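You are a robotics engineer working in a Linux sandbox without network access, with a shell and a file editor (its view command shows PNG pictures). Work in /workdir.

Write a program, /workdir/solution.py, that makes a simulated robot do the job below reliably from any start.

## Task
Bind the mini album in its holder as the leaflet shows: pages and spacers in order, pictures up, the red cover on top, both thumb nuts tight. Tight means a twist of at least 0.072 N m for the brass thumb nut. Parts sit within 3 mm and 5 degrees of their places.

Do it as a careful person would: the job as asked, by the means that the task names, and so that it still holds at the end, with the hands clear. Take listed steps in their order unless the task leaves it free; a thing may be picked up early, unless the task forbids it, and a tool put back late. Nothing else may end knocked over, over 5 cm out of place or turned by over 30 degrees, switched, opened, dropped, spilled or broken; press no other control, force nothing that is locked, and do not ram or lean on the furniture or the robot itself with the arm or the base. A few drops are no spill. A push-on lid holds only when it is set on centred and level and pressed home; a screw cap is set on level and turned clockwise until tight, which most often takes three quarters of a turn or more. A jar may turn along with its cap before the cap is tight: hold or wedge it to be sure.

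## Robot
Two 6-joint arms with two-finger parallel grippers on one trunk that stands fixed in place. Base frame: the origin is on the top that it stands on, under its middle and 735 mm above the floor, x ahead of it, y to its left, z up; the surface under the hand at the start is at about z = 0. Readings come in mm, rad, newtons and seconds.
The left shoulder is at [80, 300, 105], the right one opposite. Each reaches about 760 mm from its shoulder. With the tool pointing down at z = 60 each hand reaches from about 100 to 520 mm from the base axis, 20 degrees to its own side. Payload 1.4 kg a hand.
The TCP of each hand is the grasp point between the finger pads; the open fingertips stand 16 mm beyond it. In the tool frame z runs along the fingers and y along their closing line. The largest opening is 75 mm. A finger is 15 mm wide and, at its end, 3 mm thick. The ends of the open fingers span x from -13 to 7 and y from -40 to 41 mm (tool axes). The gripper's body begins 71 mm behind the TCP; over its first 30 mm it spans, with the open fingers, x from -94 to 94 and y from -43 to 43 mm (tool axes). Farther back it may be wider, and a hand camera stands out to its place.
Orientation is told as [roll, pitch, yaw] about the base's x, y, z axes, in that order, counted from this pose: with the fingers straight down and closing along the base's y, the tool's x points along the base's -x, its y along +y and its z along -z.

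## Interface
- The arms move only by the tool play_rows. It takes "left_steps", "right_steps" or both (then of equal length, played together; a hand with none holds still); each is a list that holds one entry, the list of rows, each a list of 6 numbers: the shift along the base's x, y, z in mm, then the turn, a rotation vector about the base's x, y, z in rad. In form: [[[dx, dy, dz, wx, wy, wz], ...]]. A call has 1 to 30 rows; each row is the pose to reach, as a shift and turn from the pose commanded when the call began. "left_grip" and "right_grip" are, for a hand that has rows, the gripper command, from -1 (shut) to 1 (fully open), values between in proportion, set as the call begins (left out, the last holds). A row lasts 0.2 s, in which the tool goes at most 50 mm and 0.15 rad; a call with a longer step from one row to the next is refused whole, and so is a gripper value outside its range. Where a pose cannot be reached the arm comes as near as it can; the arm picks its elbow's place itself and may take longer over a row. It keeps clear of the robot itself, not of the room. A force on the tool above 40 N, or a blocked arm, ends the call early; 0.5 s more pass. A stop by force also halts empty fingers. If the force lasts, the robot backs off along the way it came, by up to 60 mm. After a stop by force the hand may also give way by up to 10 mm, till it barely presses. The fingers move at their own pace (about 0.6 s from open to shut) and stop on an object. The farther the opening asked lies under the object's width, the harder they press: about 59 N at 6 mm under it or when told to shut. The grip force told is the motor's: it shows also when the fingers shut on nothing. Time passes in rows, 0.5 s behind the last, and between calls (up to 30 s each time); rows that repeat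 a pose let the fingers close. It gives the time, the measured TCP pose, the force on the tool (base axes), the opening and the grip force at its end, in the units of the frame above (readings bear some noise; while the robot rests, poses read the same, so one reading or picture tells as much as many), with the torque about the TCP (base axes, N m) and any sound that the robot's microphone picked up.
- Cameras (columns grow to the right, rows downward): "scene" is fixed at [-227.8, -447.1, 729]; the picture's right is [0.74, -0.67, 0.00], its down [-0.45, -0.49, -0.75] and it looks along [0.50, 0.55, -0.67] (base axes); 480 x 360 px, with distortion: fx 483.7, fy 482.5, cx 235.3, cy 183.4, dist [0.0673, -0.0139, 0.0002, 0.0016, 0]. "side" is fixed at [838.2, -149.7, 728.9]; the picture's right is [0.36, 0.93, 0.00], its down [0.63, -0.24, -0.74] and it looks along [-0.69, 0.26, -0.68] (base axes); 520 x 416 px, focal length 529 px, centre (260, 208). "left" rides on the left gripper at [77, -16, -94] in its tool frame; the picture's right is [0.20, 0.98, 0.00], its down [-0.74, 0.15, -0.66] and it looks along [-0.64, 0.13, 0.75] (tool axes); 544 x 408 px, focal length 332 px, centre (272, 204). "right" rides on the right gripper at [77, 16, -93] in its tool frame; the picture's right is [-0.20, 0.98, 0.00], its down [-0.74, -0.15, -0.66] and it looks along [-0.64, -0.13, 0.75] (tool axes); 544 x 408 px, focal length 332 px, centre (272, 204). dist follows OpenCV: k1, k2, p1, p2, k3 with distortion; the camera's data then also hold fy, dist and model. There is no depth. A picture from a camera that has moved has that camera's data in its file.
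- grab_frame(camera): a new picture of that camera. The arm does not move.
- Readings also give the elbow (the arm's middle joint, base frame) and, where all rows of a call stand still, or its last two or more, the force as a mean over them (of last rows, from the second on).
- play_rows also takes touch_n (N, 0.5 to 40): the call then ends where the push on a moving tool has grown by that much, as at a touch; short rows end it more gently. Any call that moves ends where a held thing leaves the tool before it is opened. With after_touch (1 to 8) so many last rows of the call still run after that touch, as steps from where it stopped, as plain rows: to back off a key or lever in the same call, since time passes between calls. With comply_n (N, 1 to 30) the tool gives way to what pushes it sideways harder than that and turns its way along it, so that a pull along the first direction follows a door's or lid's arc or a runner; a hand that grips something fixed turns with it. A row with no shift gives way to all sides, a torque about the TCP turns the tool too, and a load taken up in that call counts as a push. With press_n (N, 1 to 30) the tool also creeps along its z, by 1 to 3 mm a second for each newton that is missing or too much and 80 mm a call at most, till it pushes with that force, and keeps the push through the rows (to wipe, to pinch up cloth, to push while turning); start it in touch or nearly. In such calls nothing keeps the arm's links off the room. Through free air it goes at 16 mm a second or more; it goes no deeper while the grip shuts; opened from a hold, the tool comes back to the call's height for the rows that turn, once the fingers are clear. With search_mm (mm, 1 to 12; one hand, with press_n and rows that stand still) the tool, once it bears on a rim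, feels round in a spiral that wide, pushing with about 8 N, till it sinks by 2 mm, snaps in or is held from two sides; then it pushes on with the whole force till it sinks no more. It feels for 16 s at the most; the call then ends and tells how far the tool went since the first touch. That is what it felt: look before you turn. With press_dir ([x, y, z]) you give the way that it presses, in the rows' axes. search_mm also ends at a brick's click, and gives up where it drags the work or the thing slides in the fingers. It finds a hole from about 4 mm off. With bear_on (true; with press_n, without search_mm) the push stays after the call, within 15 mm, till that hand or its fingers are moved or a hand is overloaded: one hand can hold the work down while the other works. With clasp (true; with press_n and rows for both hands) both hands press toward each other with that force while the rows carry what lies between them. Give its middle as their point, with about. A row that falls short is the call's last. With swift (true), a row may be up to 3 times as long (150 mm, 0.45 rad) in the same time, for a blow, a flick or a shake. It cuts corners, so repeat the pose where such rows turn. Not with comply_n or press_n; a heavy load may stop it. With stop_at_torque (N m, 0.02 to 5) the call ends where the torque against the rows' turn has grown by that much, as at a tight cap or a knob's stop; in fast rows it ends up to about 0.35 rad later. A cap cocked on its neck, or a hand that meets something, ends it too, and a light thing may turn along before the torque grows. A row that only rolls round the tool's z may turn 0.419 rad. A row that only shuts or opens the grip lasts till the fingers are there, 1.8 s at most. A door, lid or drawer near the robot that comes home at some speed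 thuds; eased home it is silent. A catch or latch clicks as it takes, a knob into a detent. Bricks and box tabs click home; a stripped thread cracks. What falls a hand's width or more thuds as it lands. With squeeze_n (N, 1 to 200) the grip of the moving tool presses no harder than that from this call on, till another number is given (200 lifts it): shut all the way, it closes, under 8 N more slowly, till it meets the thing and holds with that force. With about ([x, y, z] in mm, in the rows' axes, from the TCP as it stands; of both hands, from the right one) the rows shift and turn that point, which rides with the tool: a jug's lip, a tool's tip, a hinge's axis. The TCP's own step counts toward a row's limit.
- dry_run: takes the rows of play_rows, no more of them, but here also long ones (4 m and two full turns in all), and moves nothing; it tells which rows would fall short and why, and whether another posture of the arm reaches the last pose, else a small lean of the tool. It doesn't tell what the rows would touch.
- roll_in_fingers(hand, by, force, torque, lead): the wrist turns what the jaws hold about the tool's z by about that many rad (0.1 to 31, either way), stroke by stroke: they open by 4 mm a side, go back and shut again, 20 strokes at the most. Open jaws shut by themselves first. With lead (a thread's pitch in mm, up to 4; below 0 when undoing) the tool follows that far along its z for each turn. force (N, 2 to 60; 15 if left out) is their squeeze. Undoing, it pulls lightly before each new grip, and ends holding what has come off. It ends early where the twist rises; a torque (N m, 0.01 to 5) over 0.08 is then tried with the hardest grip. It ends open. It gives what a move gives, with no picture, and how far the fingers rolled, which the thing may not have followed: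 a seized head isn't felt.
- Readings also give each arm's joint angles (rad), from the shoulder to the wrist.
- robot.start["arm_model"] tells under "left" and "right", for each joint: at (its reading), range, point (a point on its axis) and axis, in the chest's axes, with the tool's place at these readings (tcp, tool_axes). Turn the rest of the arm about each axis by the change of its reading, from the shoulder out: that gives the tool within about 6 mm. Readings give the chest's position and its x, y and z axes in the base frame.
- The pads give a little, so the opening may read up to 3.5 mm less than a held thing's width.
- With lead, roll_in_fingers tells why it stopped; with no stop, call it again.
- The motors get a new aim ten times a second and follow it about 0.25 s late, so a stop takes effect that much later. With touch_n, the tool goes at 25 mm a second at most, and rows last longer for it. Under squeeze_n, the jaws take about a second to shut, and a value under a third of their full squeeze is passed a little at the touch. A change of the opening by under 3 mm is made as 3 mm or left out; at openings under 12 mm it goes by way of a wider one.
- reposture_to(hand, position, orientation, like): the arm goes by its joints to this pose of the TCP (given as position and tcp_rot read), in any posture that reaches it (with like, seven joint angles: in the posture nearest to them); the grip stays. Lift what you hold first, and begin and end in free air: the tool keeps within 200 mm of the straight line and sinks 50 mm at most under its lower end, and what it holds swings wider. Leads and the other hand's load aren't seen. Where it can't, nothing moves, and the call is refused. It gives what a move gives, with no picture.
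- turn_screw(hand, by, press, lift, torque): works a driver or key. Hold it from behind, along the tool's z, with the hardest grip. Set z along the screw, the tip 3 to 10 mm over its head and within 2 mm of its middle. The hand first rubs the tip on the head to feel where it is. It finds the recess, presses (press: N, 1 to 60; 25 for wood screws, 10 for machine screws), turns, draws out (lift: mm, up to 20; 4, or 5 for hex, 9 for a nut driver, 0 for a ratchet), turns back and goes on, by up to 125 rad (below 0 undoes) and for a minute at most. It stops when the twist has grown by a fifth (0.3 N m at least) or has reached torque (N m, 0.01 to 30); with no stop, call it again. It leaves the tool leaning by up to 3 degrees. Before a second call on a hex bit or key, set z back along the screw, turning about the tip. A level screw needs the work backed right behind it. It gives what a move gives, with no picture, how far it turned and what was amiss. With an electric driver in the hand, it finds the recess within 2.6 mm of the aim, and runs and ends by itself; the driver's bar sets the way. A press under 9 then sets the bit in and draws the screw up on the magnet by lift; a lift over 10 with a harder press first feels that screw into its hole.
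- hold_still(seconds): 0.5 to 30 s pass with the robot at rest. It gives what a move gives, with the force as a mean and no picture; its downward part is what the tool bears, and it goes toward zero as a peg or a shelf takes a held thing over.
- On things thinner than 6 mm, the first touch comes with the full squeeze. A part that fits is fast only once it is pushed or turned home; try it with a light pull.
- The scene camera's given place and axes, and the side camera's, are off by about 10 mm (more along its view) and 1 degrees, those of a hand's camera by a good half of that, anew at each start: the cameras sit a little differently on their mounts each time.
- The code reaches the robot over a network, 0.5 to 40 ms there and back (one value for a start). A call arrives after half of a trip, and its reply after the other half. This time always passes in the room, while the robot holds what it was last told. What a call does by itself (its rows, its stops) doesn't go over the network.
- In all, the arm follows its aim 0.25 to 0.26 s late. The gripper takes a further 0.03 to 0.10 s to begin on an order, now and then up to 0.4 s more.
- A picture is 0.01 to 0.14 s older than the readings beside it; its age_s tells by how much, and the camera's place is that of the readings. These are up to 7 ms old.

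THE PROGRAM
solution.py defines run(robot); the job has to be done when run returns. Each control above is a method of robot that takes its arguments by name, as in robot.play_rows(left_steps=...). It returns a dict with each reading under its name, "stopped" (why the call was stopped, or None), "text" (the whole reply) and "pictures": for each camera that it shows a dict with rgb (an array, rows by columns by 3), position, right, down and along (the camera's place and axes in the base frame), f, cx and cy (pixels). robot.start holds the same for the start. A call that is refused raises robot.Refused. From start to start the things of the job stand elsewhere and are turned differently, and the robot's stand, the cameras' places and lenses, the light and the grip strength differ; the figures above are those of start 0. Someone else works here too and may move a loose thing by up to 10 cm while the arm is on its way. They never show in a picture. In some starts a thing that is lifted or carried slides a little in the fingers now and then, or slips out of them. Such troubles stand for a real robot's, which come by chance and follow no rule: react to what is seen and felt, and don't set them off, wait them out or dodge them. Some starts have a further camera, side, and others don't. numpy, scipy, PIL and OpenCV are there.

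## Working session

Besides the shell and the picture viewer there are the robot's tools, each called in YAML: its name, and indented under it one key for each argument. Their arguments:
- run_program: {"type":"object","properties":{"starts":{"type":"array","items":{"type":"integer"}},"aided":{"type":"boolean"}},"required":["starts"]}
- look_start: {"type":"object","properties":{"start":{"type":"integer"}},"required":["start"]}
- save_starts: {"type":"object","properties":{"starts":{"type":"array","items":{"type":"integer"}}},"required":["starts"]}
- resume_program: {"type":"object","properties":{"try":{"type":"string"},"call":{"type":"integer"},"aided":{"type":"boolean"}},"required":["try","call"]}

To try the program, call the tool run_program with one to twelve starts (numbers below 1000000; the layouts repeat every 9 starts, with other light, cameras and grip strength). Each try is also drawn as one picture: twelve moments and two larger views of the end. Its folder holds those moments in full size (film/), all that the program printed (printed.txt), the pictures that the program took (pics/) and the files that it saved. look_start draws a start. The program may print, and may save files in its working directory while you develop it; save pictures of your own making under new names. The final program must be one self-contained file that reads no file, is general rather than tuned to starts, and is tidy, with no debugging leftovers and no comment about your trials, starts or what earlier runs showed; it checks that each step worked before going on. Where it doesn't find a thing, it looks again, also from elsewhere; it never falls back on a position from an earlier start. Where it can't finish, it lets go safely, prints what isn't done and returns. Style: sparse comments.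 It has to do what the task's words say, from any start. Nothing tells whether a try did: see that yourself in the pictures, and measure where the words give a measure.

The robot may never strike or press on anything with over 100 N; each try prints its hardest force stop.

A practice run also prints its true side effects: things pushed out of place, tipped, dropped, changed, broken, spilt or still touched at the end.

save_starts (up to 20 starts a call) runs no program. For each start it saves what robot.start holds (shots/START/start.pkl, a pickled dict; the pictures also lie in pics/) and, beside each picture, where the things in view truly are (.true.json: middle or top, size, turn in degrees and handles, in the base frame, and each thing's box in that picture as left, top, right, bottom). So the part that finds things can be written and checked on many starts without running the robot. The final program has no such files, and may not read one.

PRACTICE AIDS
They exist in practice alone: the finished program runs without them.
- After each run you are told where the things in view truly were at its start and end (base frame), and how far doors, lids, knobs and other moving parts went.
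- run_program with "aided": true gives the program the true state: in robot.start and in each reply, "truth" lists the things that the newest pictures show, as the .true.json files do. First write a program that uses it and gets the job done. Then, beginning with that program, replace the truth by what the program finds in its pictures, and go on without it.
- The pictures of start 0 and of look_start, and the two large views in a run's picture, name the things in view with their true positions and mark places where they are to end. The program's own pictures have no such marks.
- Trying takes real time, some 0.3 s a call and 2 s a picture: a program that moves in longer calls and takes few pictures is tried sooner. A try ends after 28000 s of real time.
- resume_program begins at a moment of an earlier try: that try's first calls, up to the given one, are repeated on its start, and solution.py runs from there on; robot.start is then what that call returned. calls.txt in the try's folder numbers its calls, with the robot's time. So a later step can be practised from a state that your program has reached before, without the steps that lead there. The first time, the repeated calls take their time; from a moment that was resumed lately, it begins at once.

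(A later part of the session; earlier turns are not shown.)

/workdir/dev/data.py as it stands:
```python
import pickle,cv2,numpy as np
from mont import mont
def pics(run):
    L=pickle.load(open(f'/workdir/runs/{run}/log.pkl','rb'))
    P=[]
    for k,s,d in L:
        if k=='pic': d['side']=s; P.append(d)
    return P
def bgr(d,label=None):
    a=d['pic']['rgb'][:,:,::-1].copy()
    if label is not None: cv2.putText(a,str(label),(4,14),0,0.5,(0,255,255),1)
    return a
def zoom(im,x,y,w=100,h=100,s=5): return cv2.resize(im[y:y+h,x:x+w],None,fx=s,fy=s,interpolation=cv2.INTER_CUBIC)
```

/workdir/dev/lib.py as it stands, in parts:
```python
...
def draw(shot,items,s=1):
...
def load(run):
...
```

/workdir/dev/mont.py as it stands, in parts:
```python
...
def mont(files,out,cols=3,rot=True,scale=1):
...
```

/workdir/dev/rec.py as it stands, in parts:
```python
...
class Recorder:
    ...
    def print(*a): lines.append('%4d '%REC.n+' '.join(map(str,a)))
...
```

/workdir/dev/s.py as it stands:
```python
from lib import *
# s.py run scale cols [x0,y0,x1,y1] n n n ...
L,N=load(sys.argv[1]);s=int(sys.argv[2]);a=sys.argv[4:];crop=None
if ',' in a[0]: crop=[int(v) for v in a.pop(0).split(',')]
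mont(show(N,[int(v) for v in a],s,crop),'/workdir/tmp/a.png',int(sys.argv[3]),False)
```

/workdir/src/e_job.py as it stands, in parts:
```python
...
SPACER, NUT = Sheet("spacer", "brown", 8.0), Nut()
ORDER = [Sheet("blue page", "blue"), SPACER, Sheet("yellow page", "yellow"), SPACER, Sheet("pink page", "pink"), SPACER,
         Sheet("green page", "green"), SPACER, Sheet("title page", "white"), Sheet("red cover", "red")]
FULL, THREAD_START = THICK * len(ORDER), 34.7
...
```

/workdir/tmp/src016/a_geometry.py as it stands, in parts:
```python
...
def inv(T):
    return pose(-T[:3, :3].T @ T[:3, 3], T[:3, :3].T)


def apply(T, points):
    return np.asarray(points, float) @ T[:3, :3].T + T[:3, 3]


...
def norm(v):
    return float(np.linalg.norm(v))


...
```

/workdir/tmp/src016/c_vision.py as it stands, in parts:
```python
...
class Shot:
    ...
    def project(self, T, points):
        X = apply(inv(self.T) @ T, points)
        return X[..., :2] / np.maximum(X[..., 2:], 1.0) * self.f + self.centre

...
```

```bash
cd /workdir && awk '$1>=575 && $1<=900' runs/022_start14/out.txt | cut -c1-170 | head -150
```

```text
 578    at [ 0.8 -0.4 33.4  0.8 -0.4 34.2] [-1.4  0.7 -0.7] 
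 578      excess [0.9 0.  0.1 0. ]
 580    at [-0.   0.3 28.7 -0.   0.3 28.1] [-1.1  0.7 -0.8] dipped
 580   through 0 0
 583    posts 0.83 1.0 [-0.2  0.3  0.4]
 583    seated 0.92 [ -0.6  -0.2   0.2  -1.9   6.9 -10.8]
 583    checkpoint
 584    plan cost 0.1 crowding 0.0 yaw 0.1
 584 red cover right [-24.    0.   -3.9] 0.1
 597    grasp error [ 0.3  0.6  0.7  1.9 -9.2 -1.4]
 598    gap 56.9 30.4
 603    posts 0.9 0.5 [-0.1  0.1  0.9]
 606    at [ 0.3  0.3 44.8  0.3  0.3 46.2] [-0.7 -3.6 -1.4] 
 606      excess [0.4 0.  0.2 0.1]
 609    at [ 0.5 -0.5 33.2  0.5 -0.6 33.6] [-0.9 -1.  -0.6] dipped
 609      excess [2.4 0.  0.2 0.4]
 616    at [-0.4  0.9 33.6 -0.4  0.8 33.6] [1.2 1.1 0.6] 
 616      excess [2.1 0.  0.3 0.2]
 621    at [ 0.3  0.7 33.5  0.3  0.6 33.5] [0.3 1.5 0.5] 
 621      excess [1.2 0.  0.3 0.3]
 625    at [ 0.2  0.8 30.1  0.2  0.8 30.1] [-1.  -4.   1.1] dipped
 625    posts 0.83 1.0 [-0.   0.1  0.5]
 625      excess [1.4 2.5 0.2 0. ]
 629    at [-0.6  0.3 30.6 -0.6  0.3 30.3] [ 2.5  3.8 -1. ] 
 629    posts 0.86 1.0 [0.1 0.1 0.5]
 629      excess [2.1 2.3 0.2 0.1]
 637    at [-0.8  0.3 31.1 -0.8  0.2 30.8] [ 1.7  2.1 -0.7] 
 637    posts 0.75 1.0 [0.1 0.1 0.3]
 637      excess [2.5 1.9 0.3 0.1]
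 641    at [-0.5  0.5 31.7 -0.5  0.6 32.8] [1.4 3.5 0.2] 
 641    posts 0.91 1.0 [0.2 0.1 0.4]
 641      excess [1.8 1.  0.4 0.2]
 644    at [-0.4  0.4 31.8 -0.4  0.5 32.8] [0.5 1.2 0.4] 
 644    posts 0.78 1.0 [0.2 0.1 0.4]
 644      excess [1.4 1.  0.3 0.1]
 648    at [-0.2  0.4 30.7 -0.2  0.5 31.4] [-2.4 -4.5  1.6] dipped
 648    posts 0.97 1.0 [0.2 0.1 0.1]
 648      excess [2.2 1.9 0.2 0.3]
 657    at [-0.3  0.4 31.2 -0.3  0.4 32. ] [0.7 1.9 0.5] 
 657    posts 0.84 1.0 [0.3 0.2 0.1]
 657      excess [2.3 1.5 0.3 0.1]
 664    at [ 0.4 -0.2 31.6  0.4 -0.4 32. ] [ 0.2  1.1 -0.4] 
 664    posts 0.91 1.0 [0.3 0.2 0.2]
 664      excess [0.8 1.2 0.2 0.6]
 668    at [-0.2  0.3 30.7 -0.3  0.3 31.3] [-2.1 -3.4  1.5] dipped
 668    posts 0.97 1.0 [ 0.3  0.2 -0. ]
 668      excess [2.2 1.9 0.2 0. ]
 671    at [-0.3  0.4 31.  -0.3  0.3 31.9] [2.  3.7 0.1] 
 671    posts 0.72 1.0 [ 0.3  0.2 -0.1]
 671      excess [2.3 1.7 0.3 0.1]
 677    at [-0.1  1.  31.3 -0.1  1.  32.3] [ 0.8  1.1 -1.3] 
 677    posts 0.75 1.0 [ 0.4  0.2 -0.3]
 677      excess [1.8 1.4 0.4 0.2]
 685    at [-0.3  1.  31.8 -0.3  1.  33. ] [ 0.6  1.2 -0.7] 
 685      excess [2.  1.  0.4 0. ]
 688    at [-0.2  1.  31.9 -0.2  1.  33.1] [0.3 2.7 1. ] 
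 688      excess [1.8 0.9 0.4 0. ]
 691    at [-0.2  1.  31.9 -0.2  1.  33.1] [-0.2  1.3  0.7] 
 691      excess [1.9 0.9 0.4 0. ]
 695    at [-0.1  0.9 30.7 -0.1  1.  31.4] [-1.6 -3.   2. ] dipped
 695    posts 0.91 1.0 [ 0.5  0.3 -0.6]
 695      excess [2.4 1.9 0.3 0.3]
 704    at [-0.3  1.  31.4 -0.3  0.9 32.2] [ 1.8  3.7 -0.4] 
 704    posts 0.91 1.0 [ 0.6  0.2 -0.7]
 704      excess [2.3 1.4 0.4 0.2]
 707    at [-0.5  0.5 31.4 -0.6  0.5 32.3] [1.2 2.7 0. ] 
 707    posts 0.84 1.0 [ 0.6  0.3 -0.9]
 707      excess [0.9 1.3 0.3 0.1]
 711    at [-0.3  0.6 30.7 -0.3  0.5 31.2] [-2.4 -3.   1.5] dipped
 711    posts 0.78 1.0 [ 0.6  0.3 -0.9]
 711      excess [4.  1.9 0.2 0.2]
 715    at [-0.3  0.3 30.9 -0.3  0.1 31.8] [ 0.2 -0.9 -2.1] 
 715    posts 0.94 1.0 [ 0.6  0.3 -1. ]
 715      excess [3.5 1.7 0.2 0.4]
 723    at [-0.4 -0.1 31.2 -0.4  0.  32.3] [-0.3  0.  -1.5] 
 723    posts 0.78 1.0 [ 0.6  0.4 -1. ]
 723      excess [3.5 1.5 0.3 0.4]
 729    at [-0.4 -0.1 31.5 -0.4 -0.1 32.7] [0.8 3.4 0.8] 
 729    posts 0.78 1.0 [ 0.6  0.3 -1. ]
 729      excess [3.6 1.3 0.4 0.1]
 737    at [-0.4 -0.  31.6 -0.5  0.  32.9] [1.1 2.3 0.6] 
 737    posts 0.72 1.0 [ 0.6  0.3 -0.8]
 737      excess [3.7 1.2 0.4 0.1]
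 745    at [-0.4  0.  31.7 -0.4  0.1 33.1] [-1.  -1.5 -1.3] 
 745      excess [3.5 1.1 0.4 0.3]
 753    at [ 0.7  0.1 32.2  0.7  0.1 33. ] [1.3 2.6 0.5] 
 753      excess [1.1 0.7 0.2 0.2]
 757    at [-0.2 -0.  30.5 -0.2  0.2 31.6] [-2.2 -4.7  1.3] dipped
 757    posts 0.91 1.0 [ 0.6  0.3 -1. ]
 757      excess [3.  2.  0.3 0.7]
 764    at [-0.3  0.9 31.2 -0.3  0.7 32.3] [ 2.2  3.4 -0.2] 
 764    posts 0.97 1.0 [ 0.7  0.3 -1. ]
 764      excess [1.  1.5 0.4 0.5]
 769    at [-0.4  0.9 31.5 -0.4  0.8 32.6] [ 1.8  4.6 -0.3] 
 769    posts 0.94 1.0 [ 0.7  0.3 -1. ]
 769      excess [1.  1.3 0.4 0.3]
 773    at [-0.3  1.  30.7 -0.3  1.  31.5] [-0.9 -2.5  2.5] dipped
 773    posts 0.91 1.0 [ 0.6  0.3 -1.1]
 773      excess [4.2 1.9 0.3 0.1]
 777    at [-1.1 -0.5 31.  -1.1 -0.6 31.8] [ 0.3 -0.1 -1. ] 
 777    posts 0.88 1.0 [ 0.6  0.3 -1.2]
 777      excess [2.  1.7 0.2 0.1]
 785    at [-0.7 -0.4 31.4 -0.7 -0.5 32.4] [0.7 2.4 1.4] 
 785    posts 0.94 1.0 [ 0.6  0.3 -1.4]
 785      excess [1.1 1.3 0.3 0.1]
 789    at [ 0.3 -0.2 29.5  0.3 -0.4 29.9] [-1.8 -5.1 -0.6] dipped
 789    posts 0.82 1.0 [ 0.6  0.3 -1.3]
 789      excess [3.  2.9 0.1 0.5]
 796    at [ 0.1  0.1 30.2  0.1  0.4 30.9] [1.8 4.7 0.4] 
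 796    posts 0.83 1.0 [ 0.6  0.3 -1.5]
 796      excess [2.5 2.3 0.2 0.9]
 804    at [-0.6  0.3 30.5 -0.6  0.4 31.7] [1.5 5.  1.1] 
 804    posts 0.91 1.0 [ 0.6  0.3 -1.4]
 804      excess [4.2 2.1 0.3 0.4]
 812    at [ 0.6  0.3 31.2  0.6  0.1 32.1] [0.8 4.2 0.8] 
 812    posts 0.91 1.0 [ 0.6  0.3 -1.5]
 812      excess [1.6 1.5 0.4 0.3]
 816    at [-0.3  0.4 30.7 -0.3  0.6 31.7] [-1.6 -4.8  0.9] dipped
 816    posts 0.94 1.0 [ 0.6  0.4 -1.6]
 816      excess [1.6 1.9 0.3 0.5]
 819    at [-0.3  0.8 31.5 -0.3  0.6 31.5] [ 0.5  2.1 -0.3] 
 819    posts 0.91 1.0 [ 0.7  0.3 -1.8]
 819      excess [1.5 1.2 0.3 0.4]
 826    at [-1.2  0.8 32.1 -1.2  0.7 31.9] [ 1.7  2.1 -0.5] 
 826    posts 0.97 1.0 [ 0.6  0.3 -1.8]
 826      excess [1.2 0.9 0.4 0.1]
 830    at [-2.1  1.  30.7 -2.1  1.1 31.2] [-1.9 -3.9  0.3] dipped
 830 Trouble: the red cover does not go onto the posts
 830    checkpoint
 854    checkpoint
 855    plan cost 11.03 crowding 10.73 yaw -0.41
 855 red cover left [-24.    0.   -3.4] 0.2
 857 Trouble: the red cover is not where it was
 857    checkpoint
 881    checkpoint
 882    plan cost 7.44 crowding 7.14 yaw 0.3
 882 red cover left [-24.    0.   -3.4] 0.2
 885 Trouble: the red cover is not where it was
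 885    checkpoint
```

```bash
cd /workdir/dev && cat > r13.py <<'E'
from lib import *
L,N=load('022_start14')
seen=set()
for d in N:
    if d['tag']=='held' and d['n']>=598 and d['n']<=830:
        t=[x for x in d['truth'] if 'cover' in x['name'] or 'title' in x['name']]
        if d['n'] in (600,603,625): print(t)
        print(d['n'],[(x['name'],x.get('middle'),x.get('tilt')) for x in t], d['off'][:3], d['off'][3:]*1e3)
E
python3 r13.py | cut -c1-600 | head -60
```

```text
601 [('white title page', None, 0), ('album front cover', None, 1)] [0.47 0.1  0.15] [-0.07  0.22  5.01]
[{'name': 'white title page', 'centre': [241.0, 85.0, 42.0], 'size': [58.0, 120.0, 3.0], 'yaw': -91.0, 'tilt': 0, 'foot_top_z': [41.0, 44.0]}, {'name': 'album front cover', 'centre': [231.0, 45.0, 71.0], 'size': [58.0, 120.0, 3.0], 'yaw': -90.0, 'tilt': 0, 'foot_top_z': [69.0, 73.0]}, {'name': 'album back cover', 'centre': [242.0, 85.0, 36.0], 'size': [58.0, 120.0, 43.0], 'yaw': -90.0, 'tilt': 0, 'foot_top_z': [14.0, 57.0]}]
603 [('white title page', None, 0), ('album front cover', None, 0), ('album back cover', None, 0)] [0.38 0.09 0.2 ] [ 2.35 -0.28  4.78]
606 [('white title page', None, 0), ('album front cover', None, 2), ('album back cover', None, 0)] [0.47 0.13 0.32] [ 3.28 -3.23  6.22]
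609 [('white title page', None, 0), ('album front cover', None, 1), ('album back cover', None, 0)] [0.45 0.02 0.11] [ 2.21 -1.36  5.27]
616 [('white title page', None, 0), ('album front cover', None, 1), ('album back cover', None, 0)] [0.37 0.09 0.21] [ 1.54 -0.45  4.69]
621 [('white title page', None, 0), ('album front cover', None, 1), ('album back cover', None, 0)] [0.37 0.09 0.22] [ 2.01 -0.3   4.68]
[{'name': 'white title page', 'centre': [241.0, 85.0, 42.0], 'size': [58.0, 120.0, 3.0], 'yaw': -91.0, 'tilt': 0, 'foot_top_z': [40.0, 44.0]}, {'name': 'album front cover', 'centre': [242.0, 86.0, 49.0], 'size': [58.0, 120.0, 3.0], 'yaw': -90.0, 'tilt': 1, 'foot_top_z': [47.0, 50.0]}, {'name': 'album back cover', 'centre': [242.0, 85.0, 35.0], 'size': [58.0, 120.0, 43.0], 'yaw': -90.0, 'tilt': 0, 'foot_top_z': [14.0, 57.0]}]
625 [('white title page', None, 0), ('album front cover', None, 1), ('album back cover', None, 0)] [0.33 0.11 0.23] [ 1.58 -0.53  4.74]
629 [('white title page', None, 0), ('album front cover', None, 1), ('album back cover', None, 0)] [0.37 0.1  0.2 ] [ 0.78 -0.16  4.63]
637 [('white title page', None, 0), ('album front cover', None, 1), ('album back cover', None, 0)] [0.36 0.09 0.18] [ 0.12 -0.12  4.47]
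641 [('white title page', None, 0), ('album front cover', None, 1), ('album back cover', None, 0)] [-0.58  0.14  0.3 ] [ 1.98 -7.39  6.09]
644 [('white title page', None, 0), ('album front cover', None, 1), ('album back cover', None, 0)] [-0.61  0.18  0.33] [ 1.07 -6.97  6.66]
648 [('white title page', None, 0), ('album front cover', None, 1), ('album back cover', None, 0)] [-0.43  0.17  0.28] [-0.13 -5.45  6.76]
657 [('white title page', None, 0), ('album front cover', None, 1), ('album back cover', None, 0)] [-0.56  0.18  0.32] [ 0.92 -5.85  6.87]
664 [('white title page', None, 0), ('album front cover', None, 1), ('album back cover', None, 0)] [0.39 0.06 0.15] [1.59 0.1  4.67]
668 [('white title page', None, 0), ('album front cover', None, 1), ('album back cover', None, 0)] [-0.49  0.16  0.25] [ 0.21 -4.96  6.74]
671 [('white title page', None, 0), ('album front cover', None, 1), ('album back cover', None, 0)] [-0.49  0.18  0.26] [ 0.06 -4.82  6.96]
677 [('white title page', None, 0), ('album front cover', None, 1), ('album back cover', None, 0)] [-0.56  0.15  0.27] [ 1.45 -5.33  6.23]
685 [('white title page', None, 0), ('album front cover', None, 1), ('album back cover', None, 0)] [-0.59  0.16  0.27] [ 2.11 -5.8   6.16]
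688 [('white title page', None, 0), ('album front cover', None, 1), ('album back cover', None, 0)] [-0.58  0.16  0.23] [ 1.35 -5.94  6.06]
691 [('white title page', None, 0), ('album front cover', None, 1), ('album back cover', None, 0)] [-0.6   0.16  0.25] [ 1.77 -5.73  6.07]
695 [('white title page', None, 0), ('album front cover', None, 1), ('album back cover', None, 0)] [-0.51  0.16  0.24] [ 0.61 -3.91  6.51]
704 [('white title page', None, 0), ('album front cover', None, 1), ('album back cover', None, 0)] [-0.55  0.15  0.24] [ 1.51 -3.96  6.18]
707 [('white title page', None, 0), ('album front cover', None, 1), ('album back cover', None, 0)] [-0.58  0.17  0.26] [ 0.94 -3.81  6.7 ]
711 [('white title page', None, 0), ('album front cover', None, 1), ('album back cover', None, 0)] [-0.45  0.19  0.23] [-0.08 -1.98  6.55]
715 [('white title page', None, 0), ('album front cover', None, 1), ('album back cover', None, 0)] [-0.51  0.18  0.21] [ 0.06 -2.43  6.67]
723 [('white title page', None, 0), ('album front cover', None, 1), ('album back cover', None, 0)] [-0.52  0.13  0.19] [ 2.31 -3.17  7.45]
729 [('white title page', None, 0), ('album front cover', None, 1), ('album back cover', None, 0)] [-0.57  0.13  0.2 ] [ 2.52 -3.38  6.58]
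737 [('white title page', None, 0), ('album front cover', None, 1), ('album back cover', None, 0)] [-0.61  0.16  0.24] [ 1.93 -3.02  6.25]
745 [('white title page', None, 0), ('album front cover', None, 1), ('album back cover', None, 0)] [-0.59  0.14  0.2 ] [ 1.9  -3.45  6.35]
753 [('white title page', None, 0), ('album front cover', None, 1), ('album back cover', None, 0)] [0.47 0.12 0.1 ] [-1.15  4.9   4.45]
757 [('white title page', None, 0), ('album front cover', None, 1), ('album back cover', None, 0)] [-0.43  0.1   0.08] [ 0.28 -2.94  7.93]
764 [('white title page', None, 0), ('album front cover', None, 1), ('album back cover', None, 0)] [-0.53  0.17  0.21] [ 0.66 -1.66  6.03]
769 [('white title page', None, 0), ('album front cover', None, 1), ('album back cover', None, 0)] [-0.58  0.17  0.23] [ 1.11 -1.84  6.31]
773 [('white title page', None, 0), ('album front cover', None, 1), ('album back cover', None, 0)] [-0.48  0.16  0.16] [ 0.02 -1.29  6.15]
777 [('white title page', None, 0), ('album front cover', None, 0), ('album back cover', None, 0)] [-0.51  0.12  0.11] [ 1.11 -1.92  6.35]
785 [('white title page', None, 0), ('album front cover', None, 0), ('album back cover', None, 0)] [-0.54  0.06  0.11] [ 3.36 -2.43  6.36]
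789 [('white title page', None, 1), ('album front cover', None, 0), ('album back cover', None, 0)] [0.4  0.04 0.13] [1.63 0.6  3.88]
796 [('white title page', None, 1), ('album front cover', None, 1), ('album back cover', None, 0)] [0.4  0.06 0.14] [1.65 0.27 5.01]
804 [('white title page', None, 1), ('album front cover', None, 1), ('album back cover', None, 0)] [-0.55  0.18  0.29] [-0.1  -5.63  6.87]
812 [('white title page', None, 1), ('album front cover', None, 1), ('album back cover', None, 0)] [0.33 0.08 0.21] [1.75 0.78 4.16]
816 [('white title page', None, 0), ('album front cover', None, 1), ('album back cover', None, 0)] [-0.46  0.19  0.24] [-0.37 -2.76  6.63]
819 [('white title page', None, 0), ('album front cover', None, 1), ('album back cover', None, 0)] [0.36 0.11 0.17] [1.42 3.66 4.41]
826 [('white title page', None, 0), ('album front cover', None, 1), ('album back cover', None, 0)] [0.35 0.09 0.15] [1.78 3.28 4.5 ]
830 [('white title page', None, 0), ('album front cover', None, 1), ('album back cover', None, 0)] [-0.63  0.16  0.31] [ 1.54 -6.4   6.13]
```

```bash
cd /workdir && python3 dev/s.py 022_start14 1 3 609 621 625 629 648 789 && ls runs/022_start14 runs/022_start14/film | head -40
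```

```text
runs/022_start14:
calls.txt
film
film.png
log.pkl
out.txt
pics
printed.txt
solution.py
states.pkl

runs/022_start14/film:
00_0s.png
01_44s.png
02_80s.png
03_120s.png
04_166s.png
05_231s.png
06_359s.png
07_494s.png
08_642s.png
09_750s.png
10_877s.png
11_1011s.png
```

View /workdir/tmp/a.png

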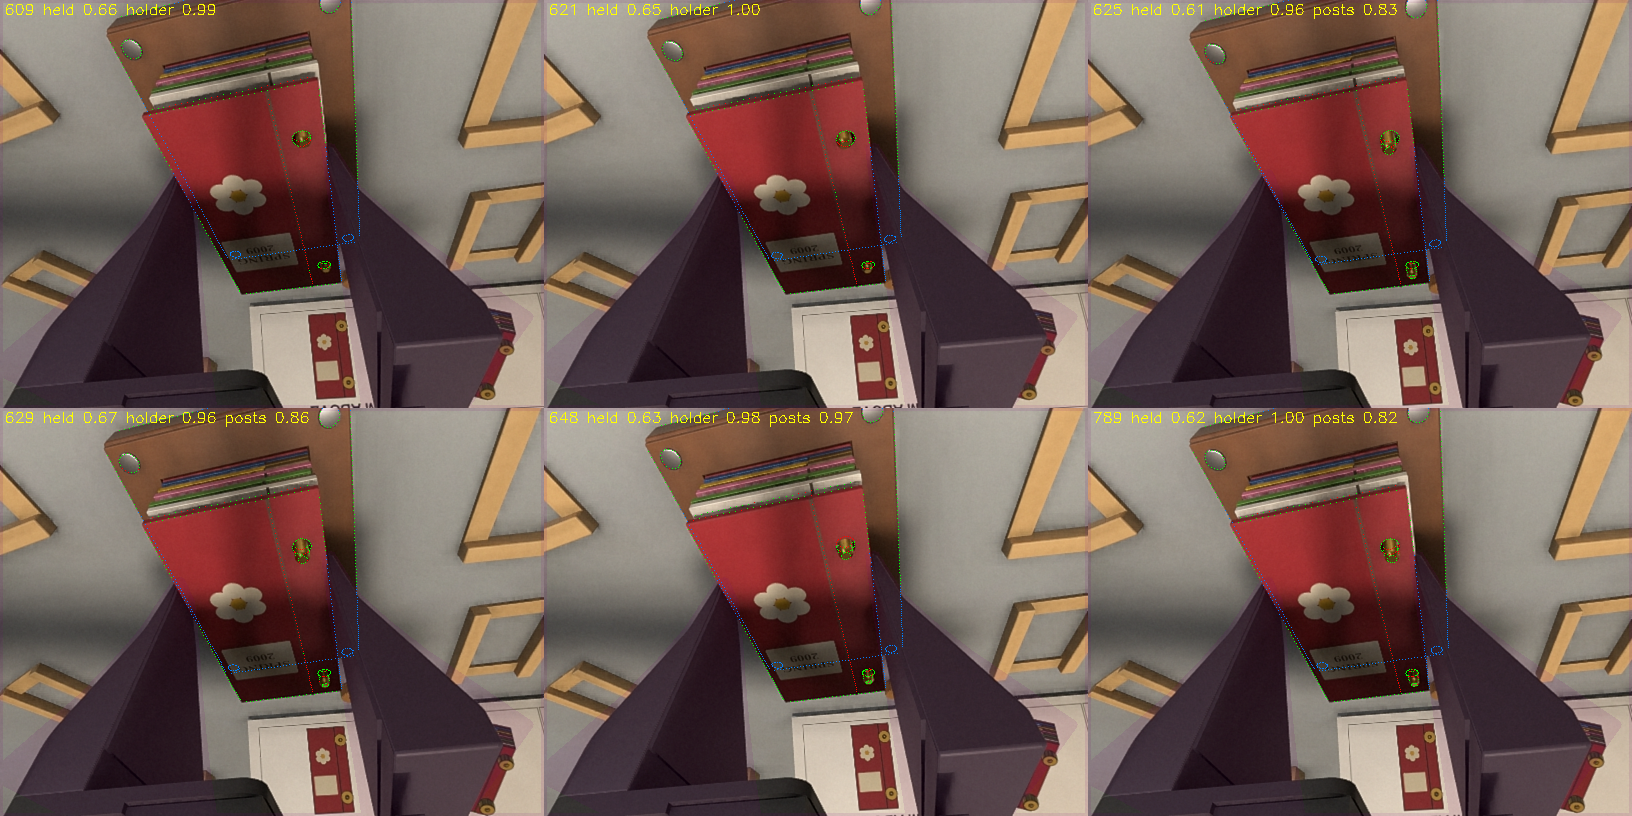

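```bash
cd /workdir/dev && cat > r13.py <<'E'
from lib import *
L,N=load('022_start14')
for d in N:
    if d['tag']=='held' and d['n']>=598 and d['n']<=830:
        t=[x for x in d['truth'] if 'front' in x['name'] ]
        print(d['n'],[(x['centre'],x['foot_top_z']) for x in t])
E
python3 r13.py | cut -c1-600 | head -60; grep -n "584 \|583 \|580 " ../runs/022_start14/calls.txt | head
```

```text
601 [([183.0, -228.0, 75.0], [72.0, 77.0])]
603 [([231.0, 45.0, 71.0], [69.0, 73.0])]
606 [([243.0, 85.0, 64.0], [60.0, 67.0])]
609 [([242.0, 84.0, 52.0], [50.0, 54.0])]
616 [([242.0, 86.0, 52.0], [50.0, 54.0])]
621 [([242.0, 86.0, 52.0], [50.0, 54.0])]
625 [([242.0, 86.0, 49.0], [47.0, 50.0])]
629 [([241.0, 85.0, 49.0], [47.0, 51.0])]
637 [([241.0, 85.0, 49.0], [47.0, 51.0])]
641 [([243.0, 85.0, 50.0], [48.0, 53.0])]
644 [([243.0, 85.0, 50.0], [48.0, 53.0])]
648 [([243.0, 85.0, 50.0], [48.0, 51.0])]
657 [([243.0, 85.0, 50.0], [48.0, 52.0])]
664 [([243.0, 85.0, 50.0], [48.0, 52.0])]
668 [([243.0, 85.0, 49.0], [48.0, 51.0])]
671 [([243.0, 85.0, 50.0], [48.0, 51.0])]
677 [([243.0, 86.0, 50.0], [48.0, 52.0])]
685 [([243.0, 86.0, 50.0], [48.0, 53.0])]
688 [([243.0, 86.0, 51.0], [48.0, 53.0])]
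691 [([243.0, 86.0, 51.0], [48.0, 53.0])]
695 [([243.0, 86.0, 49.0], [47.0, 51.0])]
704 [([243.0, 86.0, 50.0], [48.0, 52.0])]
707 [([243.0, 86.0, 50.0], [48.0, 52.0])]
711 [([243.0, 86.0, 49.0], [48.0, 51.0])]
715 [([243.0, 85.0, 50.0], [48.0, 51.0])]
723 [([243.0, 85.0, 50.0], [48.0, 52.0])]
729 [([243.0, 85.0, 50.0], [48.0, 52.0])]
737 [([243.0, 85.0, 50.0], [48.0, 52.0])]
745 [([243.0, 85.0, 51.0], [48.0, 53.0])]
753 [([243.0, 85.0, 51.0], [49.0, 53.0])]
757 [([243.0, 85.0, 50.0], [48.0, 52.0])]
764 [([243.0, 86.0, 50.0], [48.0, 52.0])]
769 [([243.0, 86.0, 50.0], [48.0, 52.0])]
773 [([243.0, 86.0, 50.0], [47.0, 52.0])]
777 [([242.0, 85.0, 50.0], [48.0, 51.0])]
785 [([243.0, 85.0, 50.0], [48.0, 52.0])]
789 [([243.0, 85.0, 48.0], [46.0, 50.0])]
796 [([243.0, 86.0, 49.0], [47.0, 51.0])]
804 [([243.0, 86.0, 49.0], [47.0, 52.0])]
812 [([243.0, 85.0, 50.0], [47.0, 52.0])]
816 [([243.0, 86.0, 50.0], [47.0, 52.0])]
819 [([242.0, 86.0, 50.0], [48.0, 52.0])]
826 [([241.0, 86.0, 50.0], [48.0, 52.0])]
830 [([242.0, 86.0, 49.0], [47.0, 51.0])]
580:580 632.4 s grab_frame
583:583 635.2 s grab_frame
584:584 635.6 s dry_run
```

```bash
cd /workdir && python3 dev/s.py 022_start14 3 2 130,40,360,200 621 641 601 603 && cd dev && cat > r14.py <<'E'
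from lib import *
# look for things that moved without the robot, and for slips
for r in range(10,18):
    L,N=load('022_start%d'%r); last={}; n=0
    print('== start',r)
    for e in L:
        if e[0]=='note': continue
        if e[0]!='start': n+=1
        rep=e[2]
        if not isinstance(rep,dict): continue
        for t in rep.get('truth') or []:
            c=np.array(t['centre']); k=t['name']
            if k in last and norm(c-last[k][1])>4 and c[2]<20 and last[k][1][2]<20: print('  ',k,'call',last[k][0],last[k][1],'->',n,c,t['yaw'],t['tilt'])
            last[k]=(n,c)
        if e[0]=='play_rows' and rep['stopped']: print('   stop',n,rep['stopped'])
E
python3 r14.py | head -70
```

```text
== start 10
   chipboard spacer call 0 [322. 212.  11.] -> 0 [ 344. -111.   11.] 23.0 0
   chipboard spacer call 0 [ 344. -111.   11.] -> 0 [368. 212.  11.] 0.0 0
   chipboard spacer call 0 [368. 212.  11.] -> 0 [386. -93.  11.] 23.0 0
   brass thumb nut call 0 [357. 114.   6.] -> 0 [361.  21.   6.] -88.0 0
   chipboard spacer call 0 [386. -93.  11.] -> 1 [322. 212.  11.] 0.0 0
   chipboard spacer call 1 [322. 212.  11.] -> 1 [ 344. -111.   11.] 23.0 0
   chipboard spacer call 1 [ 344. -111.   11.] -> 1 [368. 212.  11.] 0.0 0
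   chipboard spacer call 1 [368. 212.  11.] -> 1 [386. -93.  11.] 23.0 0
   brass thumb nut call 0 [361.  21.   6.] -> 1 [357. 114.   6.] -93.0 0
   brass thumb nut call 1 [357. 114.   6.] -> 1 [361.  21.   6.] -88.0 0
   chipboard spacer call 1 [386. -93.  11.] -> 2 [322. 212.  11.] 0.0 0
   chipboard spacer call 2 [322. 212.  11.] -> 2 [ 344. -111.   11.] 23.0 0
   chipboard spacer call 2 [ 344. -111.   11.] -> 2 [368. 212.  11.] 0.0 0
   chipboard spacer call 2 [368. 212.  11.] -> 2 [386. -93.  11.] 23.0 0
   brass thumb nut call 1 [361.  21.   6.] -> 2 [357. 114.   6.] -93.0 0
   brass thumb nut call 2 [357. 114.   6.] -> 2 [361.  21.   6.] -88.0 0
   chipboard spacer call 2 [386. -93.  11.] -> 3 [322. 212.  11.] 0.0 0
   chipboard spacer call 3 [322. 212.  11.] -> 3 [ 344. -111.   11.] 23.0 0
   chipboard spacer call 3 [ 344. -111.   11.] -> 3 [368. 212.  11.] 0.0 0
   chipboard spacer call 3 [368. 212.  11.] -> 3 [386. -93.  11.] 23.0 0
   brass thumb nut call 2 [361.  21.   6.] -> 3 [357. 114.   6.] -93.0 0
   brass thumb nut call 3 [357. 114.   6.] -> 3 [361.  21.   6.] -88.0 0
   chipboard spacer call 3 [386. -93.  11.] -> 4 [322. 212.  11.] 0.0 0
   chipboard spacer call 4 [322. 212.  11.] -> 4 [ 344. -111.   11.] 23.0 0
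   chipboard spacer call 4 [ 344. -111.   11.] -> 4 [368. 212.  11.] 0.0 0
   chipboard spacer call 4 [368. 212.  11.] -> 4 [386. -93.  11.] 23.0 0
   brass thumb nut call 3 [361.  21.   6.] -> 4 [357. 114.   6.] -93.0 0
   brass thumb nut call 4 [357. 114.   6.] -> 4 [361.  21.   6.] -88.0 0
   chipboard spacer call 4 [386. -93.  11.] -> 5 [322. 212.  11.] 0.0 0
   chipboard spacer call 5 [322. 212.  11.] -> 5 [ 344. -111.   11.] 23.0 0
   chipboard spacer call 5 [ 344. -111.   11.] -> 5 [368. 212.  11.] 0.0 0
   chipboard spacer call 5 [368. 212.  11.] -> 5 [386. -93.  11.] 23.0 0
   brass thumb nut call 4 [361.  21.   6.] -> 5 [357. 114.   6.] -93.0 0
   brass thumb nut call 5 [357. 114.   6.] -> 5 [361.  21.   6.] -88.0 0
   chipboard spacer call 5 [386. -93.  11.] -> 6 [322. 212.  11.] 0.0 0
   chipboard spacer call 6 [322. 212.  11.] -> 6 [ 344. -111.   11.] 23.0 0
   chipboard spacer call 6 [ 344. -111.   11.] -> 6 [368. 212.  11.] 0.0 0
   chipboard spacer call 6 [368. 212.  11.] -> 6 [386. -93.  11.] 23.0 0
   brass thumb nut call 5 [361.  21.   6.] -> 6 [357. 114.   6.] -93.0 0
   brass thumb nut call 6 [357. 114.   6.] -> 6 [361.  21.   6.] -88.0 0
   chipboard spacer call 6 [386. -93.  11.] -> 7 [322. 212.  11.] 0.0 0
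   chipboard spacer call 7 [322. 212.  11.] -> 7 [ 344. -111.   11.] 23.0 0
   chipboard spacer call 7 [ 344. -111.   11.] -> 7 [368. 212.  11.] 0.0 0
   chipboard spacer call 7 [368. 212.  11.] -> 7 [386. -93.  11.] 23.0 0
   brass thumb nut call 6 [361.  21.   6.] -> 7 [357. 114.   6.] -93.0 0
   brass thumb nut call 7 [357. 114.   6.] -> 7 [361.  21.   6.] -88.0 0
   chipboard spacer call 7 [386. -93.  11.] -> 8 [322. 212.  11.] 0.0 0
   chipboard spacer call 8 [322. 212.  11.] -> 8 [ 344. -111.   11.] 23.0 0
   chipboard spacer call 8 [ 344. -111.   11.] -> 8 [368. 212.  11.] 0.0 0
   chipboard spacer call 8 [368. 212.  11.] -> 8 [386. -93.  11.] 23.0 0
   brass thumb nut call 7 [361.  21.   6.] -> 8 [357. 114.   6.] -93.0 0
   brass thumb nut call 8 [357. 114.   6.] -> 8 [361.  21.   6.] -88.0 0
   chipboard spacer call 8 [386. -93.  11.] -> 9 [322. 212.  11.] 0.0 0
   chipboard spacer call 9 [322. 212.  11.] -> 9 [ 344. -111.   11.] 23.0 0
   chipboard spacer call 9 [ 344. -111.   11.] -> 9 [368. 212.  11.] 0.0 0
   chipboard spacer call 9 [368. 212.  11.] -> 9 [386. -93.  11.] 23.0 0
   brass thumb nut call 8 [361.  21.   6.] -> 9 [357. 114.   6.] -93.0 0
   brass thumb nut call 9 [357. 114.   6.] -> 9 [361.  21.   6.] -88.0 0
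   spacer rest call 8 [345. 212.   5.] -> 9 [ 365. -102.    5.] 23.0 0
   chipboard spacer call 9 [386. -93.  11.] -> 10 [322. 212.  11.] 0.0 0
   chipboard spacer call 10 [322. 212.  11.] -> 10 [ 344. -111.   11.] 23.0 0
   chipboard spacer call 10 [ 344. -111.   11.] -> 10 [368. 212.  11.] 0.0 0
   chipboard spacer call 10 [368. 212.  11.] -> 10 [386. -93.  11.] 23.0 0
   brass thumb nut call 9 [361.  21.   6.] -> 10 [357. 114.   6.] -93.0 0
   brass thumb nut call 10 [357. 114.   6.] -> 10 [361.  21.   6.] -88.0 0
   chipboard spacer call 10 [386. -93.  11.] -> 11 [322. 212.  11.] 0.0 0
   chipboard spacer call 11 [322. 212.  11.] -> 11 [ 344. -111.   11.] 23.0 0
   chipboard spacer call 11 [ 344. -111.   11.] -> 11 [368. 212.  11.] 0.0 0
   chipboard spacer call 11 [368. 212.  11.] -> 11 [386. -93.  11.] 23.0 0Traceback (most recent call last):
  File "/workdir/dev/r14.py", line 13, in <module>
    if k in last and norm(c-last[k][1])>4 and c[2]<20 and last[k][1][2]<20: print('  ',k,'call',last[k][0],last[k][1],'->',n,c,t['yaw'],t['tilt'])
                                                                            ~~~~~^^^^^^^^^^^^^^^^^^^^^^^^^^^^^^^^^^^^^^^^^^^^^^^^^^^^^^^^^^^^^^^^^
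BrokenPipeError: [Errno 32] Broken pipe
```

View /workdir/tmp/a.png

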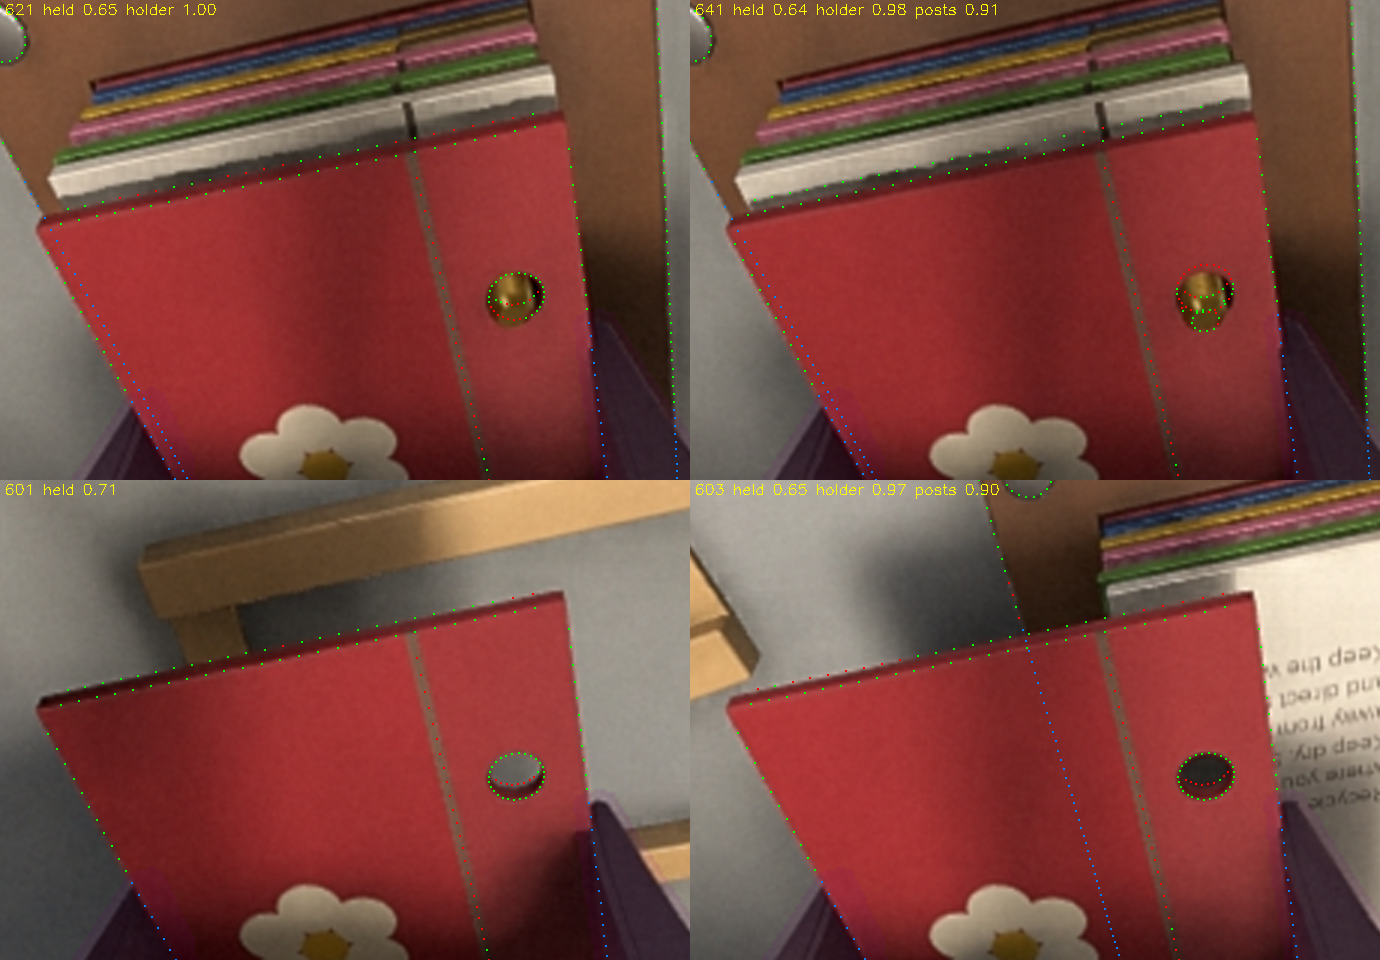

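```bash
cd /workdir/dev && cat > r14.py <<'E'
from lib import *
import sys
# things that appear on the table at a place where none of their kind was before
for r in sys.argv[1:]:
    L,N=load(r); known=[]; n=0
    print('==',r)
    for e in L:
        if e[0]=='note': continue
        if e[0]!='start': n+=1
        rep=e[2]
        if not isinstance(rep,dict): continue
        for t in rep.get('truth') or []:
            c=np.array(t['centre']); k=t['name']
            if c[2]<16 and not any(k==a and norm(c-b)<5 for a,b in known):
                known.append((k,c))
                if n>0 and 'rest' not in k: print('  ',n,k,c,t['yaw'],t['tilt'])
        if e[0]=='play_rows' and rep['stopped']: print('   stop',n,rep['stopped'])
E
python3 r14.py 022_start1{0,1,2,3,4,5,6,7} | head -70; grep -il "moved\|slip\|slid" ../runs/*/printed.txt ../runs/*/calls.txt
```

```text
== 022_start10
== 022_start11
== 022_start12
   9 letter t type block [ 599. -223.   12.] 3.0 0
== 022_start13
   23 brass spring quoin [ 547. -149.    9.] 90.0 0
   213 letter k type block [549. -75.  12.] 5.0 0
== 022_start14
   3 wood furniture strip [ 492. -155.    6.] 90.0 0
   884 letter k type block [549. -75.  12.] 5.0 0
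   884 letter y type block [613. -75.  12.] -4.0 0
== 022_start15
== 022_start16
   7 letter t type block [ 599. -223.   12.] 3.0 0
   399 letter k type block [599. -75.  12.] 5.0 0
== 022_start17
   13 brass spring quoin [ 547. -149.    9.] 90.0 0
../runs/004_start0/printed.txt
```

```bash
cd /workdir/dev && cat > r15.py <<'E'
from lib import *
ims=[]
for r in ('022_start13','022_start16','022_start17'):
    L,N=load(r); done=set()
    for d in N:
        if d['tag']=='held' and d['thing'].name not in done and d['thing'].name in('red cover','title page','pink page','green page'):
            done.add(d['thing'].name)
            sh=d['shot'];T=d['fit'].T;th=d['thing']
            eye=apply(inv(T),sh.T[:3,3]); s=1 if eye[0]>0 else -1
            uv=sh.project(T,[[s*50,17,0]])[0]
            im=draw(sh,[(th,d['fit'])],5); x,y=(uv*5).astype(int)
            c=im[max(y-150,0):y+150,max(x-190,0):x+190]; o=np.zeros((300,380,3),np.uint8); o[:c.shape[0],:c.shape[1]]=c
            cv2.putText(o,'%s %.2f'%(th.name,d['fit'].support),(4,14),0,0.5,(0,255,255),1); ims.append(o)
mont(ims,'/workdir/tmp/a.png',4,False)
E
python3 r15.py
```

```text
Traceback (most recent call last):
  File "/workdir/dev/r15.py", line 12, in <module>
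    c=im[max(y-150,0):y+150,max(x-190,0):x+190]; o=np.zeros((300,380,3),np.uint8); o[:c.shape[0],:c.shape[1]]=c
                                                                                   ~^^^^^^^^^^^^^^^^^^^^^^^^^
ValueError: could not broadcast input array from shape (1662,380,3) into shape (300,380,3)
```

View /workdir/tmp/a.png

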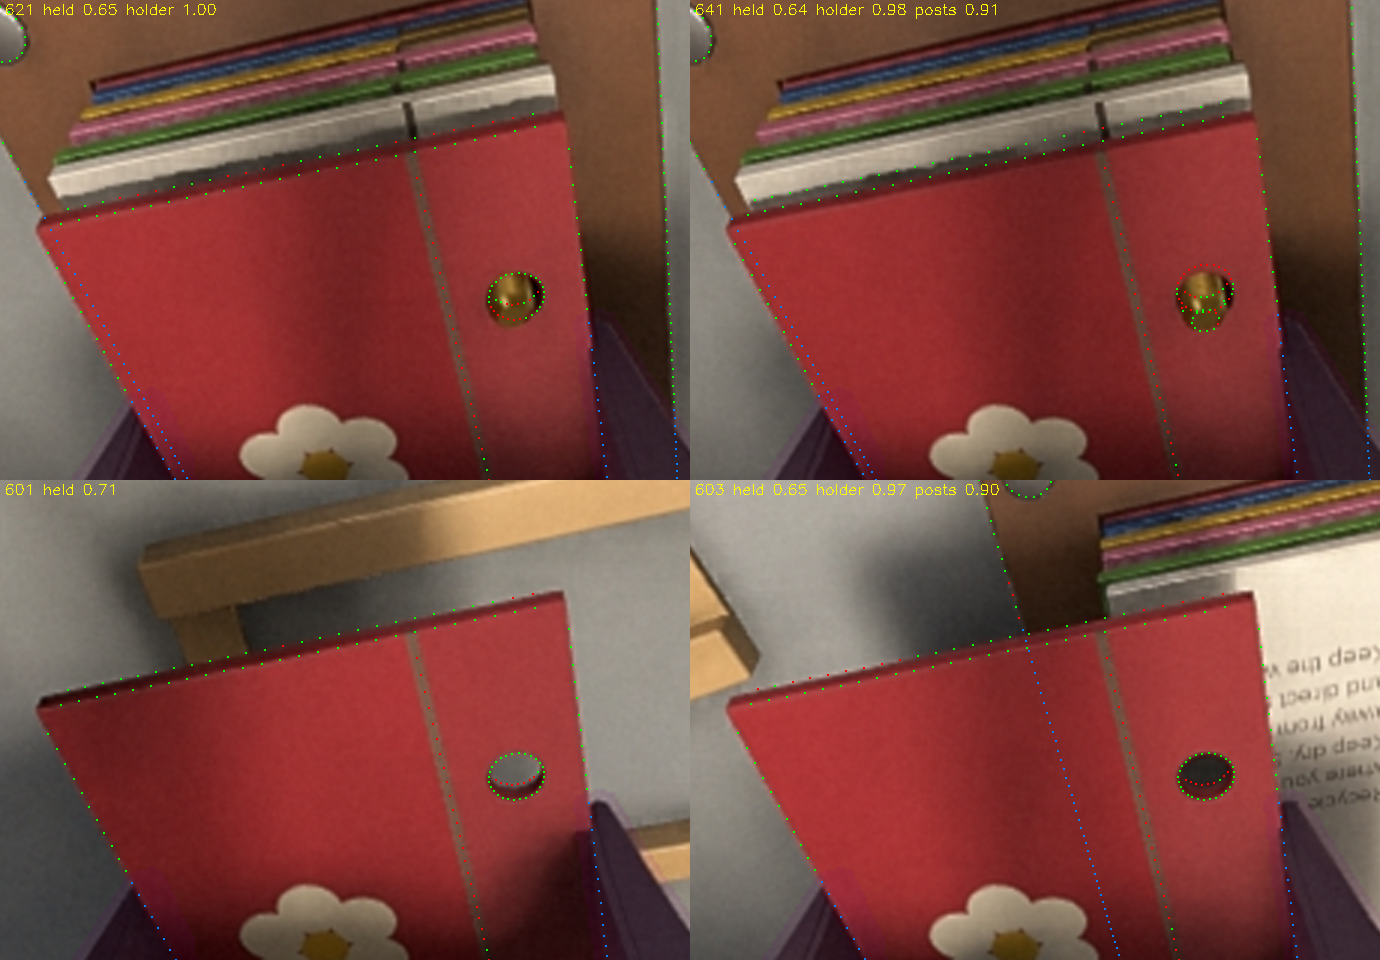

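```bash
cd /workdir/dev && cat > r15.py <<'E'
from lib import *
ims=[]
for r in ('022_start13','022_start16','022_start17'):
    L,N=load(r); done=set()
    for d in N:
        if d['tag']=='held' and d['thing'].name not in done and d['thing'].name in('red cover','title page','pink page','green page'):
            done.add(d['thing'].name)
            sh=d['shot'];T=d['fit'].T;th=d['thing']
            eye=apply(inv(T),sh.T[:3,3]); s=1 if eye[0]>0 else -1
            uv=sh.project(T,[[s*50,17,0]])[0]
            im=np.pad(draw(sh,[(th,d['fit'])],5),((600,600),(600,600),(0,0))); x,y=(uv*5).astype(int)+600; y=max(y,600)
            o=im[y-150:y+150,x-190:x+190].copy()
            cv2.putText(o,'%s %.2f'%(th.name,d['fit'].support),(4,14),0,0.5,(0,255,255),1); ims.append(o)
mont(ims,'/workdir/tmp/a.png',4,False)
E
python3 r15.py
```

```text
(no output)
```

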